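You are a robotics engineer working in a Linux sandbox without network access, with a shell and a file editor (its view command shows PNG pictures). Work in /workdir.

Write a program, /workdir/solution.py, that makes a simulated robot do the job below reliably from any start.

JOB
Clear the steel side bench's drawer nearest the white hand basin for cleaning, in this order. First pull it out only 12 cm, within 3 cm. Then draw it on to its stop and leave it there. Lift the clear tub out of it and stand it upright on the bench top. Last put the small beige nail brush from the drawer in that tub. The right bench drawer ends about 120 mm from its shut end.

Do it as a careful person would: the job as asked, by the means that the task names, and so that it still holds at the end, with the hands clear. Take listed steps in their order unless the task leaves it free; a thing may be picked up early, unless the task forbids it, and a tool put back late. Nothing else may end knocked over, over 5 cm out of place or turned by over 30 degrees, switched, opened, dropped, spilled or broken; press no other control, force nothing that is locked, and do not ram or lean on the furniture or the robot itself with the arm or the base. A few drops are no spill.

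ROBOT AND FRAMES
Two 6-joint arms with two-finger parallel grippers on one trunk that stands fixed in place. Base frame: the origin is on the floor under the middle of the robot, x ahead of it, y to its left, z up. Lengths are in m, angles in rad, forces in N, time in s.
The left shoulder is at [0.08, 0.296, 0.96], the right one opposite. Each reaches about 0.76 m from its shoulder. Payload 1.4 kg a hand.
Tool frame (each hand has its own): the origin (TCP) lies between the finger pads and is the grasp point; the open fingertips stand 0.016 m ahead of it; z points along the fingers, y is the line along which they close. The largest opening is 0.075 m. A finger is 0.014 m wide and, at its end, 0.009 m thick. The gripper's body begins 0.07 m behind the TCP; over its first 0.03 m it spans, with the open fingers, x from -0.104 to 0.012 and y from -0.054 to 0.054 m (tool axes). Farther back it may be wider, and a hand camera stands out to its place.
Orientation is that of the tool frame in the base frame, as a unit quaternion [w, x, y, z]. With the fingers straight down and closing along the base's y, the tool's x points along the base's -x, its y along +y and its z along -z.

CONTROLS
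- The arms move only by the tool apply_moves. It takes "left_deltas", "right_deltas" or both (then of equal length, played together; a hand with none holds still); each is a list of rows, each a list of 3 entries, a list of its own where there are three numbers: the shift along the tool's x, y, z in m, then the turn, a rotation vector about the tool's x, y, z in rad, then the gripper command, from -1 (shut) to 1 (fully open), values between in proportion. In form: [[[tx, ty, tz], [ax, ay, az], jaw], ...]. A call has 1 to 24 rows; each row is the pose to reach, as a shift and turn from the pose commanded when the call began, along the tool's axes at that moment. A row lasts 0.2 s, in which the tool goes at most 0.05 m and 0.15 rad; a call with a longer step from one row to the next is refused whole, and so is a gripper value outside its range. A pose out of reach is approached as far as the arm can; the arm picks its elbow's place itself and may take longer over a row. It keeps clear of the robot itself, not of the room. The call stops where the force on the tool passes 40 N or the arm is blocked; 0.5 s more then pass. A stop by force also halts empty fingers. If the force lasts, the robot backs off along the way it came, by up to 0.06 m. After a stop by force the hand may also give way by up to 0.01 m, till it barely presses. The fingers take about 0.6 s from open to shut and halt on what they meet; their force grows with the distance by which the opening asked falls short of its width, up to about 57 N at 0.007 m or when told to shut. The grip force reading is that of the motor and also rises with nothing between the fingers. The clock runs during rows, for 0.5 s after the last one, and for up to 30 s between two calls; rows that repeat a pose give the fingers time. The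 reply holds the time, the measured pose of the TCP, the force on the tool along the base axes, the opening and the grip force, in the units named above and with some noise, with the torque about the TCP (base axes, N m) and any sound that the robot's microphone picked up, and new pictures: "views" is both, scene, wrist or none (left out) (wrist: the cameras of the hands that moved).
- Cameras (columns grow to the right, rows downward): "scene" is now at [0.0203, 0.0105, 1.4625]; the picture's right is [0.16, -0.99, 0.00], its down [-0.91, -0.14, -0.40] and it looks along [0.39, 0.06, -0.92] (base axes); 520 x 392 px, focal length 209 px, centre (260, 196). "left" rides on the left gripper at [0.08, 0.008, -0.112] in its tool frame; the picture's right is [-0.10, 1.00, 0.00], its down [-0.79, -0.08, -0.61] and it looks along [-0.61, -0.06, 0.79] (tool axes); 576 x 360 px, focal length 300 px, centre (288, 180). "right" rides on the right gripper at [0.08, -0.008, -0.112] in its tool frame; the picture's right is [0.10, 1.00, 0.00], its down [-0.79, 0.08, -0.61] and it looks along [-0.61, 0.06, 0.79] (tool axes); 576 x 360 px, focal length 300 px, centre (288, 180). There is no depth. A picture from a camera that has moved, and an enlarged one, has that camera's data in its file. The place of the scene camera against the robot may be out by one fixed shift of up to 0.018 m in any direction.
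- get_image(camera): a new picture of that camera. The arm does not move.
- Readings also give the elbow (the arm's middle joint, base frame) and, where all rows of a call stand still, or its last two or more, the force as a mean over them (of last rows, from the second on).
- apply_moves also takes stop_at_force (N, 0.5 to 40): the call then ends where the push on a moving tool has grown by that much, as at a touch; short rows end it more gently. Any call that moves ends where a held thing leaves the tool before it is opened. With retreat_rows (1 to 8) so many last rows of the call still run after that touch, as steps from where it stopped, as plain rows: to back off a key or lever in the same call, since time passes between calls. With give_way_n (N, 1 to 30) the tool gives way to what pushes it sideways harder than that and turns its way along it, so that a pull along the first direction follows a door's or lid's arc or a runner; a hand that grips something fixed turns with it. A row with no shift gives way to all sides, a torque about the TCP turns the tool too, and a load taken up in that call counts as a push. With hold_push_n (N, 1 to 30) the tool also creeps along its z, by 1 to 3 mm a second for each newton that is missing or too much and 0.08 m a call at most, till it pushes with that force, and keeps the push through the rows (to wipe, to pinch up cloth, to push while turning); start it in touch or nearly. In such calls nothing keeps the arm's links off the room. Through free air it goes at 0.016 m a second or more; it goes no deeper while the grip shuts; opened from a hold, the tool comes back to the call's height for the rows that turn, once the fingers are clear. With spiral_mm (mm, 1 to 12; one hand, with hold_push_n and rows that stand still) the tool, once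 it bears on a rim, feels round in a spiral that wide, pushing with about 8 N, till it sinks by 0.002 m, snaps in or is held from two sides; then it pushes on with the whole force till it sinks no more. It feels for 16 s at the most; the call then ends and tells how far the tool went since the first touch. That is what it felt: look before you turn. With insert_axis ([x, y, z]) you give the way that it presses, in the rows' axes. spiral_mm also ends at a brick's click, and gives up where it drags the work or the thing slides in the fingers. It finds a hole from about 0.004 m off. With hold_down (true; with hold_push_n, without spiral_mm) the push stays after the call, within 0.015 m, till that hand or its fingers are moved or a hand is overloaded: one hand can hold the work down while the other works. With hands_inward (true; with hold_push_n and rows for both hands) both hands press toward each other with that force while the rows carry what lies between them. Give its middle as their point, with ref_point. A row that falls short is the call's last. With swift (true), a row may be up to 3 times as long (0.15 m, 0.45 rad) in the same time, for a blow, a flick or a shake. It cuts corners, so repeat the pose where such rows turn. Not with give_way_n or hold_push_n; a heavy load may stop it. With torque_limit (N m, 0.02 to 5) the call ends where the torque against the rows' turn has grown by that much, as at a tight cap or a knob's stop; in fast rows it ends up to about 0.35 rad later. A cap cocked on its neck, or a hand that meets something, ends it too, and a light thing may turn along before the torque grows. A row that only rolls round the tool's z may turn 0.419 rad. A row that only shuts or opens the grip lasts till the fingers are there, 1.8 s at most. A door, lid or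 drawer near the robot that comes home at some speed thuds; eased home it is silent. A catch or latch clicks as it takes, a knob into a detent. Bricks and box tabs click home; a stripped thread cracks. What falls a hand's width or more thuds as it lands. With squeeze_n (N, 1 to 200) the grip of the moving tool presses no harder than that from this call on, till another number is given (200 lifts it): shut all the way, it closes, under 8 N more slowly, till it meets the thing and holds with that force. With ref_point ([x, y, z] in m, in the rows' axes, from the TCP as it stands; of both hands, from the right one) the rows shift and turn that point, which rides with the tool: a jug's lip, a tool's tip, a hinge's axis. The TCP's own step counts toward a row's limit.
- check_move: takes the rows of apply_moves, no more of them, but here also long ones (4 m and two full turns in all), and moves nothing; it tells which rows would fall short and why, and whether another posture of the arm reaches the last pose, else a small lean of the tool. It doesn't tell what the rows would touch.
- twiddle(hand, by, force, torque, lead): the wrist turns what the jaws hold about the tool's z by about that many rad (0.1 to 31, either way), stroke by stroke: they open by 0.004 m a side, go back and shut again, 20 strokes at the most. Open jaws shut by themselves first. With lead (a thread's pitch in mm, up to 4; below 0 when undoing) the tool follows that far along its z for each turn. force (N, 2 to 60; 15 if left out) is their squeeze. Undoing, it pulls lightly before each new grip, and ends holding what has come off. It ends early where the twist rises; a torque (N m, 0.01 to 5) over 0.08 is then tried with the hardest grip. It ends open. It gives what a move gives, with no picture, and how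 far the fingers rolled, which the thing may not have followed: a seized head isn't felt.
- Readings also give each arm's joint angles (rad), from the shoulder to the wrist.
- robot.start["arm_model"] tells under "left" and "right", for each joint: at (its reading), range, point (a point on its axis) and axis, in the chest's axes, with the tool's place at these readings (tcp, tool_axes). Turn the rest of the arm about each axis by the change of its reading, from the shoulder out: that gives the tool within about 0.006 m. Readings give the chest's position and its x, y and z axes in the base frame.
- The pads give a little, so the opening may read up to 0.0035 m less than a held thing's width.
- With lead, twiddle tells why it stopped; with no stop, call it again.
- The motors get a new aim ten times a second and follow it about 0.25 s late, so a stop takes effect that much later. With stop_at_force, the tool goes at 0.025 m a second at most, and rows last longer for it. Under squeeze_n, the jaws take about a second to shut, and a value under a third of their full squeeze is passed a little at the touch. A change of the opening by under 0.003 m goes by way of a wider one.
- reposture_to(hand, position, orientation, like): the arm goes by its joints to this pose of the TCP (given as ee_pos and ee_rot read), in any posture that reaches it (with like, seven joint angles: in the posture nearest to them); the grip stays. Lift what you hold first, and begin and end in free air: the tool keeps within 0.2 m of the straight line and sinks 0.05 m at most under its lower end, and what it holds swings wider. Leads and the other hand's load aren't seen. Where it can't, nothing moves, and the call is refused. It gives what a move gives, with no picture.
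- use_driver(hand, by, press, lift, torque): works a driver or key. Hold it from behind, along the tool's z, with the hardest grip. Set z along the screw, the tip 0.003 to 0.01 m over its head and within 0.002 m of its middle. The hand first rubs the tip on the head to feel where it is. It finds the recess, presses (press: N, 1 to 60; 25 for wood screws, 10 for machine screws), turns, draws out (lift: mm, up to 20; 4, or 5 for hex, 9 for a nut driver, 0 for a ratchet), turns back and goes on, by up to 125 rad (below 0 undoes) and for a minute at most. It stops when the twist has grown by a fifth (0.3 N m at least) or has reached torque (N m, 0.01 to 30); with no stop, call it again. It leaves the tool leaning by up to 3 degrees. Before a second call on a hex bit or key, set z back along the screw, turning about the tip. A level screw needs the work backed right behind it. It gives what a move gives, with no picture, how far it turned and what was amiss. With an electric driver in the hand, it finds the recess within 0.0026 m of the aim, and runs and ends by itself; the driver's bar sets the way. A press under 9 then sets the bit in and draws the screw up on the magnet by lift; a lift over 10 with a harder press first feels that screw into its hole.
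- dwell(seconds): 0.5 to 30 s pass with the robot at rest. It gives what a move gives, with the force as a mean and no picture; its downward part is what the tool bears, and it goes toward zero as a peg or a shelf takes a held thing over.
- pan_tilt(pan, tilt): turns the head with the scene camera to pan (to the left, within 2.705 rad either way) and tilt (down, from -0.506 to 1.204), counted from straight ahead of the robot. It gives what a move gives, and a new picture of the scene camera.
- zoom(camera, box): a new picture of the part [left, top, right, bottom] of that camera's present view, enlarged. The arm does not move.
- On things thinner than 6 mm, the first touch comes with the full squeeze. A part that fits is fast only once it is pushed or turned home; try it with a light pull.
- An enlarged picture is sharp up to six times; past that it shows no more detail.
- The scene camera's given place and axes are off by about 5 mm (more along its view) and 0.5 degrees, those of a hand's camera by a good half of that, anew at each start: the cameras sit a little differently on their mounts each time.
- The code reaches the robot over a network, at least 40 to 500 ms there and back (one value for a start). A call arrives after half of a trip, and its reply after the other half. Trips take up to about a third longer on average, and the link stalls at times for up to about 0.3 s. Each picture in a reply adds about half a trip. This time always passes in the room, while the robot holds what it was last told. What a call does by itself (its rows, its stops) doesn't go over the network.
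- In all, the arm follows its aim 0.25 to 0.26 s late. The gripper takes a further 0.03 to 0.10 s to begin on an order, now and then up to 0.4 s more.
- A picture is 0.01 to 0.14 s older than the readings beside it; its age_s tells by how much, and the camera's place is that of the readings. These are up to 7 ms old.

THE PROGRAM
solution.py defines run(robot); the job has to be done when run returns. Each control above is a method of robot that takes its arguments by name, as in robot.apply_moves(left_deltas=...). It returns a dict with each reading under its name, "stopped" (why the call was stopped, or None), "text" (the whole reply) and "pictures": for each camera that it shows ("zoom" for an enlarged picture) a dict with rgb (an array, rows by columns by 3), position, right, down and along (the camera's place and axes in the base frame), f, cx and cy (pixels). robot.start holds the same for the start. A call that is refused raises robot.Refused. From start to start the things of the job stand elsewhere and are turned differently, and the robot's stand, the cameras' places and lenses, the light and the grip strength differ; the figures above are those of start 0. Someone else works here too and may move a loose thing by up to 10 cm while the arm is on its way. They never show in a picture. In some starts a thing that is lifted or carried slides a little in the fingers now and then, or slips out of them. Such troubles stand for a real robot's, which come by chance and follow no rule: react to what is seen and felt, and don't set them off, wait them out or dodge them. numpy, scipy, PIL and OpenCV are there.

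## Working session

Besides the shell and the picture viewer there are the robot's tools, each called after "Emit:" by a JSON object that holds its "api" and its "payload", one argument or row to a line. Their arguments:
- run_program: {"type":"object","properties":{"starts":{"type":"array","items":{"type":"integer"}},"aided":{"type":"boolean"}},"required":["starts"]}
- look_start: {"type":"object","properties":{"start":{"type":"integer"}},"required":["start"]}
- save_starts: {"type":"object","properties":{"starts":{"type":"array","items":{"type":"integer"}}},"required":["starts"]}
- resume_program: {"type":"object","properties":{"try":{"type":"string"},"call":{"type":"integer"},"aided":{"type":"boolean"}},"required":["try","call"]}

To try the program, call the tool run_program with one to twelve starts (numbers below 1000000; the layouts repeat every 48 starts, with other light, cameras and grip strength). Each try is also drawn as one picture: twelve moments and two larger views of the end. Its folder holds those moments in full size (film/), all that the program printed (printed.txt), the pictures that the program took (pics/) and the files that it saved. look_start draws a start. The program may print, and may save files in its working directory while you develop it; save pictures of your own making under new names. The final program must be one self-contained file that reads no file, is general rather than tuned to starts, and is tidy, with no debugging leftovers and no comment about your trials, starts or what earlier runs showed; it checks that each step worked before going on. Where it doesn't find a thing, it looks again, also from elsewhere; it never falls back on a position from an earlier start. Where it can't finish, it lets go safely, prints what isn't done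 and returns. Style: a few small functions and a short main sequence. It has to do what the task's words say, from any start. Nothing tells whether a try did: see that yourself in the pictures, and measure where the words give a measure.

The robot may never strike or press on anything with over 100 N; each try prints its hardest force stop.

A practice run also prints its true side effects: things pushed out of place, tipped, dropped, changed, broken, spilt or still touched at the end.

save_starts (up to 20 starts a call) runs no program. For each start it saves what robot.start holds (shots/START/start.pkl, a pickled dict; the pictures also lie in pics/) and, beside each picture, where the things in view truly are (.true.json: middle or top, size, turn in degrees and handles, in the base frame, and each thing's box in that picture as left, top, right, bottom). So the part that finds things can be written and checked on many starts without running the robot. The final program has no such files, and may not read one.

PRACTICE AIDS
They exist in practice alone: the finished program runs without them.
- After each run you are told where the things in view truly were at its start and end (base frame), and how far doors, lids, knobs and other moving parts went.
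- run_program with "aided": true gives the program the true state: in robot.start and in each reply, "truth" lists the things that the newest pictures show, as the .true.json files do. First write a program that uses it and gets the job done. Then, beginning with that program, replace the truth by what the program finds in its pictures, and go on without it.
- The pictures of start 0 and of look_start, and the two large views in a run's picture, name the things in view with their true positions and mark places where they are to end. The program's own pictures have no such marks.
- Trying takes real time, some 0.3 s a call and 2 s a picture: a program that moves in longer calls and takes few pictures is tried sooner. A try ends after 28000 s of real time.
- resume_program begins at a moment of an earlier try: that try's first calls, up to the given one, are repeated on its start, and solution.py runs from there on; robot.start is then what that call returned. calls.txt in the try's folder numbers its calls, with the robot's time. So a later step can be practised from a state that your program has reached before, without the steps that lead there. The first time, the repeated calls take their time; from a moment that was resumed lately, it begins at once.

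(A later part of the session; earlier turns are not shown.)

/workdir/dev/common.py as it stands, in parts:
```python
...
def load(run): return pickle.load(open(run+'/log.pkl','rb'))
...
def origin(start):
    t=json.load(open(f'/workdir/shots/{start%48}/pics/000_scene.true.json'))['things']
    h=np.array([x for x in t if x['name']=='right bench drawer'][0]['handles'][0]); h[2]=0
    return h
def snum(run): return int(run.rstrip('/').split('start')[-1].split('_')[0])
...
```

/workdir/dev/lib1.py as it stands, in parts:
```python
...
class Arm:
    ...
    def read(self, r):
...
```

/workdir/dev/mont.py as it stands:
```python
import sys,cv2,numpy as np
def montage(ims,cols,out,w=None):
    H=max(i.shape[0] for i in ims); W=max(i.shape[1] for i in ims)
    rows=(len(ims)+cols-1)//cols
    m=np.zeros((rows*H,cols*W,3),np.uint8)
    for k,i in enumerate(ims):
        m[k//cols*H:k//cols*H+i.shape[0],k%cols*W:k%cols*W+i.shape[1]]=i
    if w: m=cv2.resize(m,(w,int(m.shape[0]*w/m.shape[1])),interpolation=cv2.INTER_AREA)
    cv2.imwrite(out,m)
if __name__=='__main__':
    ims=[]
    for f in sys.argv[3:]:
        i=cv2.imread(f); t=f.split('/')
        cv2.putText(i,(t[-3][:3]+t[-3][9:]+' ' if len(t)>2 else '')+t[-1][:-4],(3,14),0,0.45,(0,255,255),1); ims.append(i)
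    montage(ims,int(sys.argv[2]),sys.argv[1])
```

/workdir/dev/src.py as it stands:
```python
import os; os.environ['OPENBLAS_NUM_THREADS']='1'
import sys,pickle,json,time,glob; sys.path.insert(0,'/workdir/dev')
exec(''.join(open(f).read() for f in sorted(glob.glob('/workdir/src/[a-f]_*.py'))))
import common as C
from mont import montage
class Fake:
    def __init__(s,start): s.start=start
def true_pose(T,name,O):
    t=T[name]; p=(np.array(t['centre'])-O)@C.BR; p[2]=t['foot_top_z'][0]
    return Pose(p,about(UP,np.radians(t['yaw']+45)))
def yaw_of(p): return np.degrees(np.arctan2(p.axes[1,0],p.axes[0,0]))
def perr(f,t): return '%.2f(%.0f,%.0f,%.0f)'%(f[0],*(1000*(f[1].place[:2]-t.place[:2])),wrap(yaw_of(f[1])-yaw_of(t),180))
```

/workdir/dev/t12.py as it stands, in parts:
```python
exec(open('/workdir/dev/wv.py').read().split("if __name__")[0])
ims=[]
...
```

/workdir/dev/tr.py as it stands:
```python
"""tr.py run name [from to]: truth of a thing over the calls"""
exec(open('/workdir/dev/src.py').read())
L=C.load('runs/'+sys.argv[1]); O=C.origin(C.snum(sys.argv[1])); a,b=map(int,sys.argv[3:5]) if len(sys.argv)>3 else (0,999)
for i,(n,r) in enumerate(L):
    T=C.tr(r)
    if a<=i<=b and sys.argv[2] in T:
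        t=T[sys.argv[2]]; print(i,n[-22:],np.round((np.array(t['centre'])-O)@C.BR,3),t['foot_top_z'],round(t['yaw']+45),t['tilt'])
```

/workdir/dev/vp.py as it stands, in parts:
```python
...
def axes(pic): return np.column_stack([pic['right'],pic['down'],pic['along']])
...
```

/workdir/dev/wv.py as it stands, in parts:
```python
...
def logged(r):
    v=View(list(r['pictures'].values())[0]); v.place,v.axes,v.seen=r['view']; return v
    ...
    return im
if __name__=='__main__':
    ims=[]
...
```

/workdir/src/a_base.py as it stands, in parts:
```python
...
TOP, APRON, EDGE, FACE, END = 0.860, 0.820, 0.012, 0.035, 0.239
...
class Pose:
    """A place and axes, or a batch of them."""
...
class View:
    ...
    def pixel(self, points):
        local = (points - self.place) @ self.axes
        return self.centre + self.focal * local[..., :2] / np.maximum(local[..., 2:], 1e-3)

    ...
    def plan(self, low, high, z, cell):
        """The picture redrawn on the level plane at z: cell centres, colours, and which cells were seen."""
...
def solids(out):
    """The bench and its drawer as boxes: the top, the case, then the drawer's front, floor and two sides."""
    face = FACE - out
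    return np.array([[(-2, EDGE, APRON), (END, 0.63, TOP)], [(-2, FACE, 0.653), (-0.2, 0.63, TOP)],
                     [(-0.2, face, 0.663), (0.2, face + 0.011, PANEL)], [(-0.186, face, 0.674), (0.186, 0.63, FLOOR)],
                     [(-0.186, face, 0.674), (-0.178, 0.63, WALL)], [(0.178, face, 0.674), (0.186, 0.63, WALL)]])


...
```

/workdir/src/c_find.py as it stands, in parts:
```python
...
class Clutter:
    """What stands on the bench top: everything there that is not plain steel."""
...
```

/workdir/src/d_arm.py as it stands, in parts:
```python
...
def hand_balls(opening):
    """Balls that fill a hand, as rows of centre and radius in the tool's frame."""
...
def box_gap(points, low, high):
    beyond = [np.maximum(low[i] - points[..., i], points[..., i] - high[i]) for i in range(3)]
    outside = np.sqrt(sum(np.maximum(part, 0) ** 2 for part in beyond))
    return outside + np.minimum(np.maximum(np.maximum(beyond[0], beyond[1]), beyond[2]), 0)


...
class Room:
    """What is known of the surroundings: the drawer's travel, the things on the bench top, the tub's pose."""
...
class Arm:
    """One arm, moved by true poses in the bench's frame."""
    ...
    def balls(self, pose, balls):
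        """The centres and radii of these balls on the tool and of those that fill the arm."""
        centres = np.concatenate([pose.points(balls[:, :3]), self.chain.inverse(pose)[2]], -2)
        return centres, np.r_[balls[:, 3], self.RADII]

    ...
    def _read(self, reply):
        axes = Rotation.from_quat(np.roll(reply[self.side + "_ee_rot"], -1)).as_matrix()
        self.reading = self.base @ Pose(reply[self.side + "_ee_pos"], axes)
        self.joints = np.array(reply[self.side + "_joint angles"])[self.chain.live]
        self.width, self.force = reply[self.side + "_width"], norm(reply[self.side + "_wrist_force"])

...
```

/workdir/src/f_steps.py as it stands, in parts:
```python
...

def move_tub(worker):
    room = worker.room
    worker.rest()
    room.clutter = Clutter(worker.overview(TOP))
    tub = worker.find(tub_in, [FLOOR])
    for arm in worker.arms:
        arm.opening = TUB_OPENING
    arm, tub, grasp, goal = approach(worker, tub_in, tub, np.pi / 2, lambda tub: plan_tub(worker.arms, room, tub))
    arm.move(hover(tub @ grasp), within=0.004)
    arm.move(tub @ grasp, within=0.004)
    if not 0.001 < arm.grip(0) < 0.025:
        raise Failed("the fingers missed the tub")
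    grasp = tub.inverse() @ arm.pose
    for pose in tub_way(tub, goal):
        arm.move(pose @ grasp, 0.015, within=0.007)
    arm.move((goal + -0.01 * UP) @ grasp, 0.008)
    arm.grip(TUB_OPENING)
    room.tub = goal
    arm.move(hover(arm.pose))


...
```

View /workdir/view/a.png

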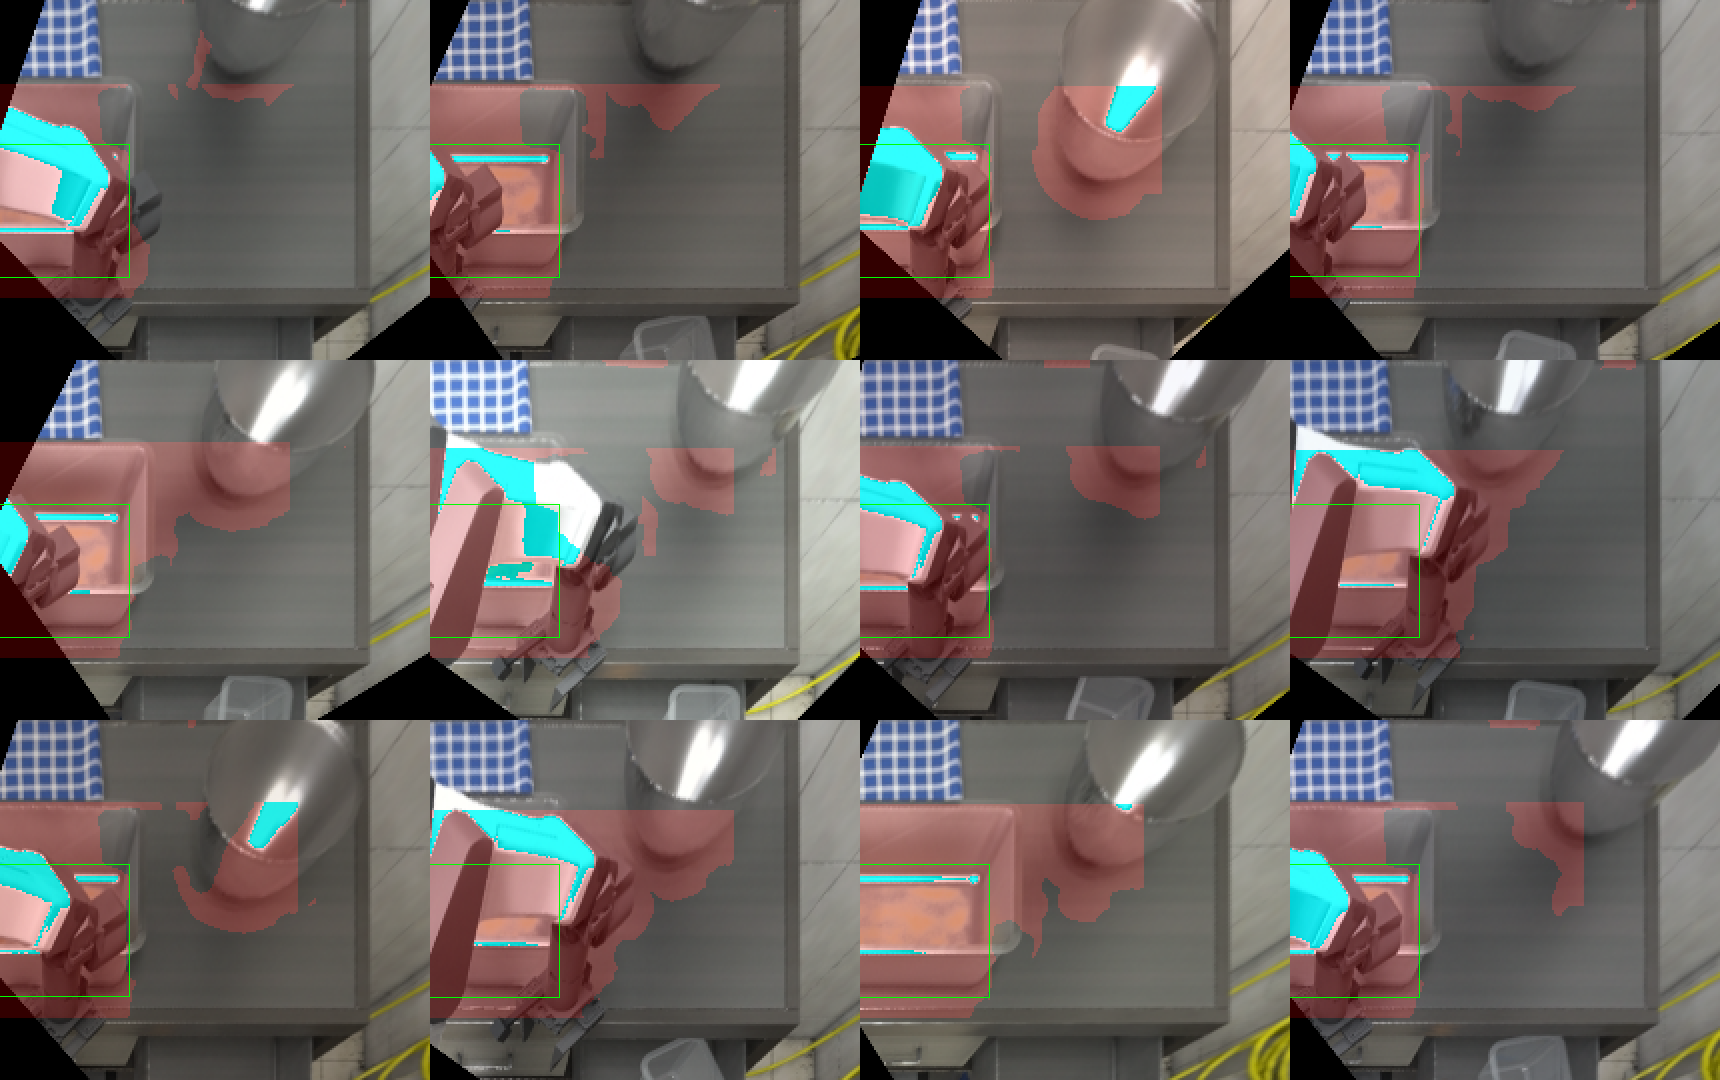

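```bash
cd /workdir; cat > dev/t13.py <<'E'
exec(open('/workdir/dev/wv.py').read().split("if __name__")[0])
ims=[]
for run in sorted(sum([glob.glob('runs/'+a) for a in sys.argv[1:]],[])):
    L=C.load(run); O=C.origin(C.snum(run))
    r=[r for n,r in L if 'view' in r and n.startswith('move_tub')][0]; v=logged(r)
    c=Clutter(v); im=v.plan(c.LOW,c.HIGH,TOP,c.CELL)[1][:,:,::-1].astype(np.uint8).copy()
    im=cv2.resize(im,None,fx=2.5,fy=2.5,interpolation=cv2.INTER_CUBIC)
    cv2.drawContours(im,cv2.findContours(cv2.resize(c.taken,None,fx=2.5,fy=2.5,interpolation=cv2.INTER_NEAREST),cv2.RETR_LIST,cv2.CHAIN_APPROX_SIMPLE)[0],-1,(0,0,255),1)
    q=np.array([-0.4035,0.1985])+np.array([[1,1],[1,-1],[-1,-1],[-1,1]])*[0.1625,0.1325]
    cv2.polylines(im,[((q-c.LOW)/c.CELL*2.5).astype(np.int32)],True,(0,255,0),1)
    im=im[::-1][:,30:-40].copy(); cv2.putText(im,run[5:],(3,14),0,0.5,(0,255,255),1); ims.append(im)
montage(ims,3,'view/a.png')
E
python3 dev/t13.py '014*'
```

```text
(no output)
```

View /workdir/view/a.png

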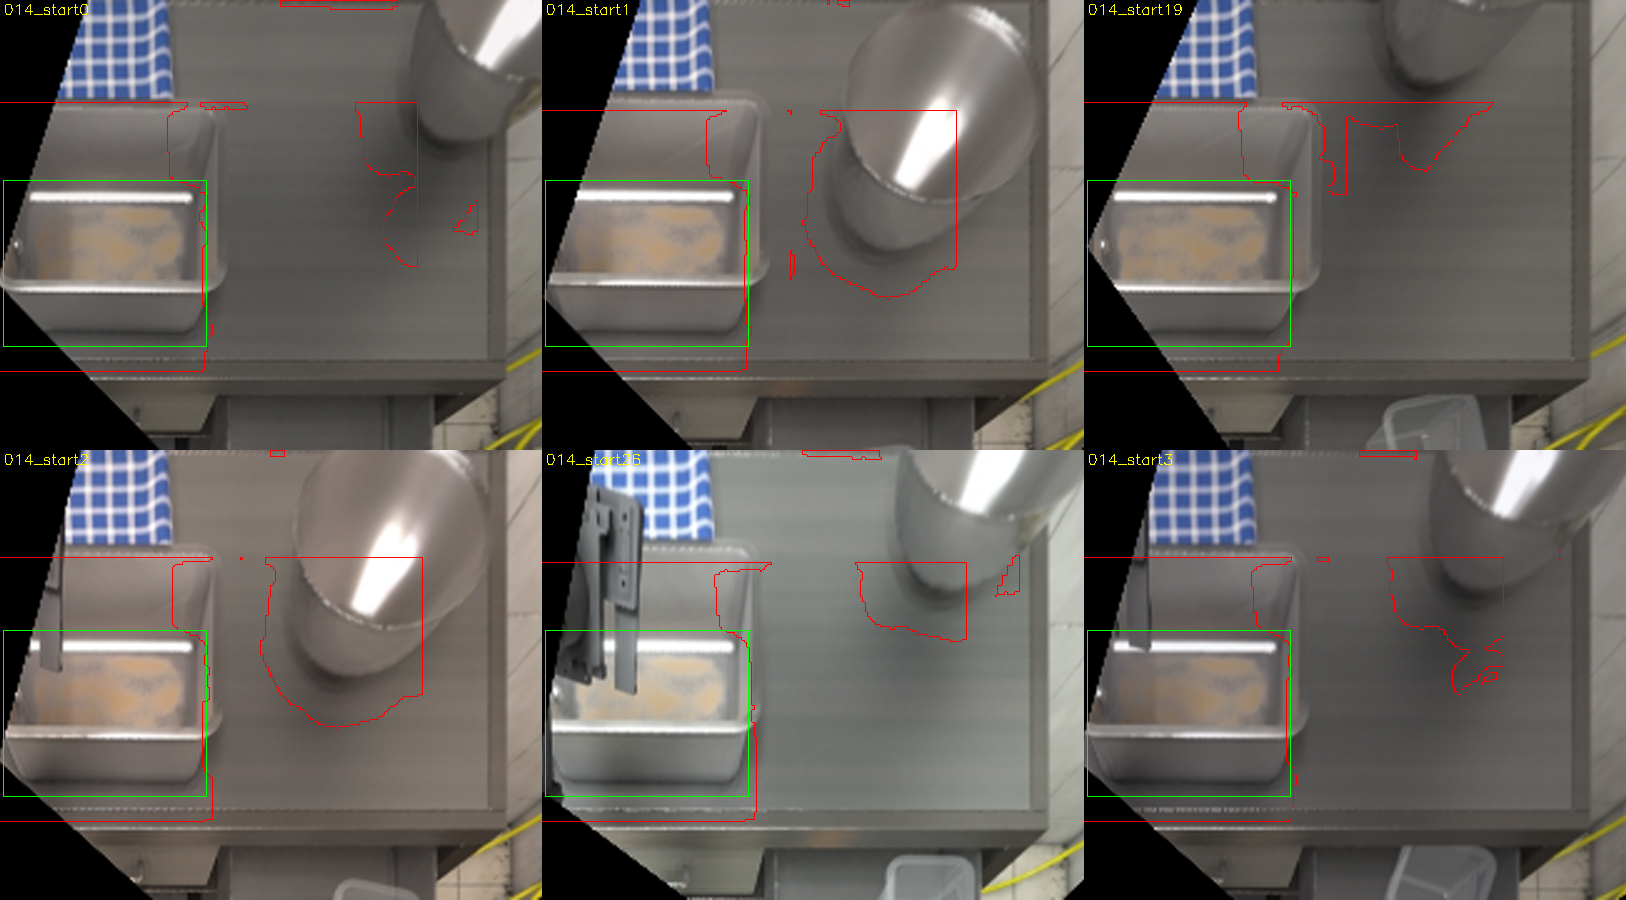

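```bash
cd /workdir; ls runs/014_start0/film; python3 dev/tr.py 014_start0 'clear tub' 56 64; python3 - <<'E'
exec(open('/workdir/dev/src.py').read())
fs=sorted(glob.glob('runs/014_start0/film/*.png'))
ims=[cv2.imread(f) for f in fs[7:10]]; print(ims[0].shape)
montage(ims,3,'view/a.png')
L=C.load('runs/014_start0'); b=Pose(*L[-1][1]['bench']); room=Room(b); arm=Arm(Fake(L[0][1]),'left',room); arm._read(L[60][1])
print(arm.reading.place,arm.reading.axes); c,r=arm.balls(arm.reading,hand_balls(0.017)); print(np.c_[c,r][-12:])
E
```

```text
00_0s.png
01_11s.png
02_21s.png
03_34s.png
04_48s.png
05_60s.png
06_70s.png
07_92s.png
08_106s.png
09_123s.png
10_144s.png
11_161s.png
56 move_tub.move [-0.062  0.106  0.969] [0.897, 1.041] 11 11
57 move_tub.move [-0.067  0.118  0.971] [0.899, 1.043] 11 11
58 move_tub.move [-0.07   0.121  0.956] [0.885, 1.027] 10 11
59 move_tub.move [-0.071  0.122  0.954] [0.883, 1.025] 10 11
60 move_tub.move [-0.07   0.127  0.958] [0.88, 1.035] 11 14
61 move_tub.grip [-0.057  0.158  0.91 ] [0.86, 0.96] 10 0
62 move_tub.move [-0.057  0.158  0.91 ] [0.86, 0.96] 10 0
63 brush.rest.rest.travel [-0.057  0.158  0.91 ] [0.86, 0.96] 10 0
64 brush.rest.rest.travel [-0.057  0.158  0.91 ] [0.86, 0.96] 10 0
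(400, 640, 3)
[-0.09   0.184  0.997] [[-0.388 -0.189  0.902]
 [-0.138  0.98   0.145]
 [-0.911 -0.068 -0.406]]
[[-0.157  0.174  1.03   0.014]
 [-0.162  0.201  1.028  0.014]
 [-0.163  0.176  1.078  0.034]
 [-0.195  0.171  1.092  0.034]
 [-0.196  0.164  1.001  0.014]
 [-0.224  0.157  0.971  0.022]
 [-0.223  0.166  1.105  0.05 ]
 [-0.271  0.122  1.14   0.05 ]
 [-0.317  0.079  1.139  0.04 ]
 [-0.363  0.035  1.138  0.04 ]
 [-0.409 -0.008  1.137  0.04 ]
 [-0.455 -0.051  1.136  0.05 ]]
```

View /workdir/view/a.png

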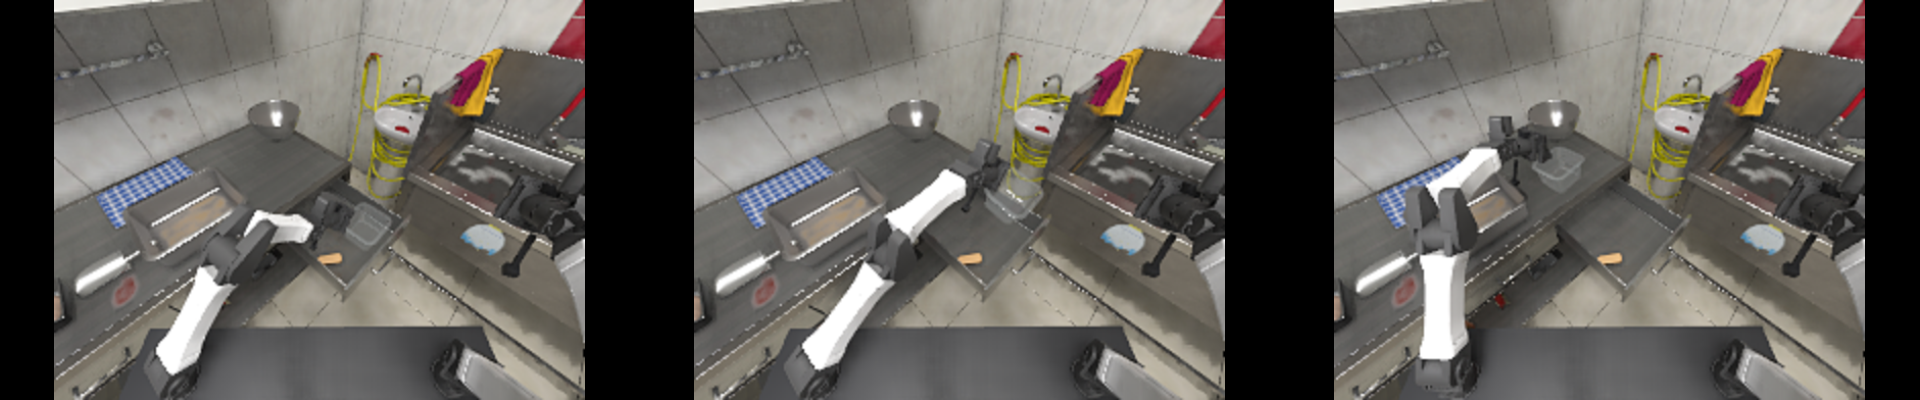

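```bash
cd /workdir; python3 - <<'E'
exec(open('/workdir/dev/wv.py').read().split("if __name__")[0])
L=C.load('runs/014_start0'); b=Pose(*L[-1][1]['bench']); room=Room(b); room.out=0.36; arm=Arm(Fake(L[0][1]),'left',room); arm._read(L[76][1])
arm.correction.error=np.r_[np.radians([0.2,-0.1,-0.3,1,3.7,-4]),-0.007,0.002,-0.007]
P=arm.pose; print(P.place,P.axes); c,r=arm.balls(P,hand_balls(0.066))
g=np.array([box_gap(c,*s)-r for s in solids(0.36)])
for i in np.argsort(g.min(0))[:6]: print(np.r_[hand_balls(0.066),np.zeros((6,4))][i],c[i],g[:,i].argmin(),'%.3f'%g[:,i].min())
print(L[76][1]['left_wrist_force'],np.array(L[76][1]['left_wrist_force'])@C.BR,np.array(L[76][1]['left_wrist_torque'])@C.BR)
print(np.array(L[75][1]['left_wrist_force'])@C.BR,np.array(L[75][1]['left_wrist_torque'])@C.BR)
arm._read(L[74][1] if 'left_ee_pos' in L[74][1] else L[72][1]); 
ims=[]
for i in (74,65):
    v=logged(L[i][1]); im=v.rgb[:,:,::-1].copy(); im=cv2.resize(im,None,fx=1.5,fy=1.5,interpolation=cv2.INTER_CUBIC); im=(255*(im/255.)**0.7).astype(np.uint8)
    if i==74:
        c,r=arm.balls(arm.pose,hand_balls(0.066)); d=(c-v.place)@v.axes[:,2]
        for p,rr,dd in zip(v.pixel(c),r,d): cv2.circle(im,(1.5*p).astype(int).tolist(),int(1.5*v.focal*rr/dd),(0,255,0),1)
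    ims.append(im)
montage(ims,2,'view/a.png')
E
```

```text
[-0.126 -0.193  0.756] [[-0.753  0.626  0.205]
 [ 0.657  0.734  0.172]
 [-0.042  0.264 -0.964]]
[-0.088 -0.046 -0.07   0.013] [-0.103 -0.296  0.815] 2 0.005
[-0.004 -0.044 -0.04   0.011] [-0.159 -0.235  0.783] 4 0.008
[-0.002 -0.046 -0.066  0.013] [-0.167 -0.239  0.807] 4 0.012
[-0.083 -0.045 -0.053  0.012] [-0.103 -0.29   0.798] 2 0.012
[-0.002 -0.042 -0.02   0.009] [-0.155 -0.228  0.764] 4 0.014
[-0.09  -0.028 -0.075  0.014] [-0.092 -0.285  0.824] 2 0.016
[-8.8, 9.6, 19.5] [-13.011   0.566  19.5  ] [-0.735  0.636  0.04 ]
[-4.596  1.202  1.5  ] [0.007 0.078 0.03 ]
```

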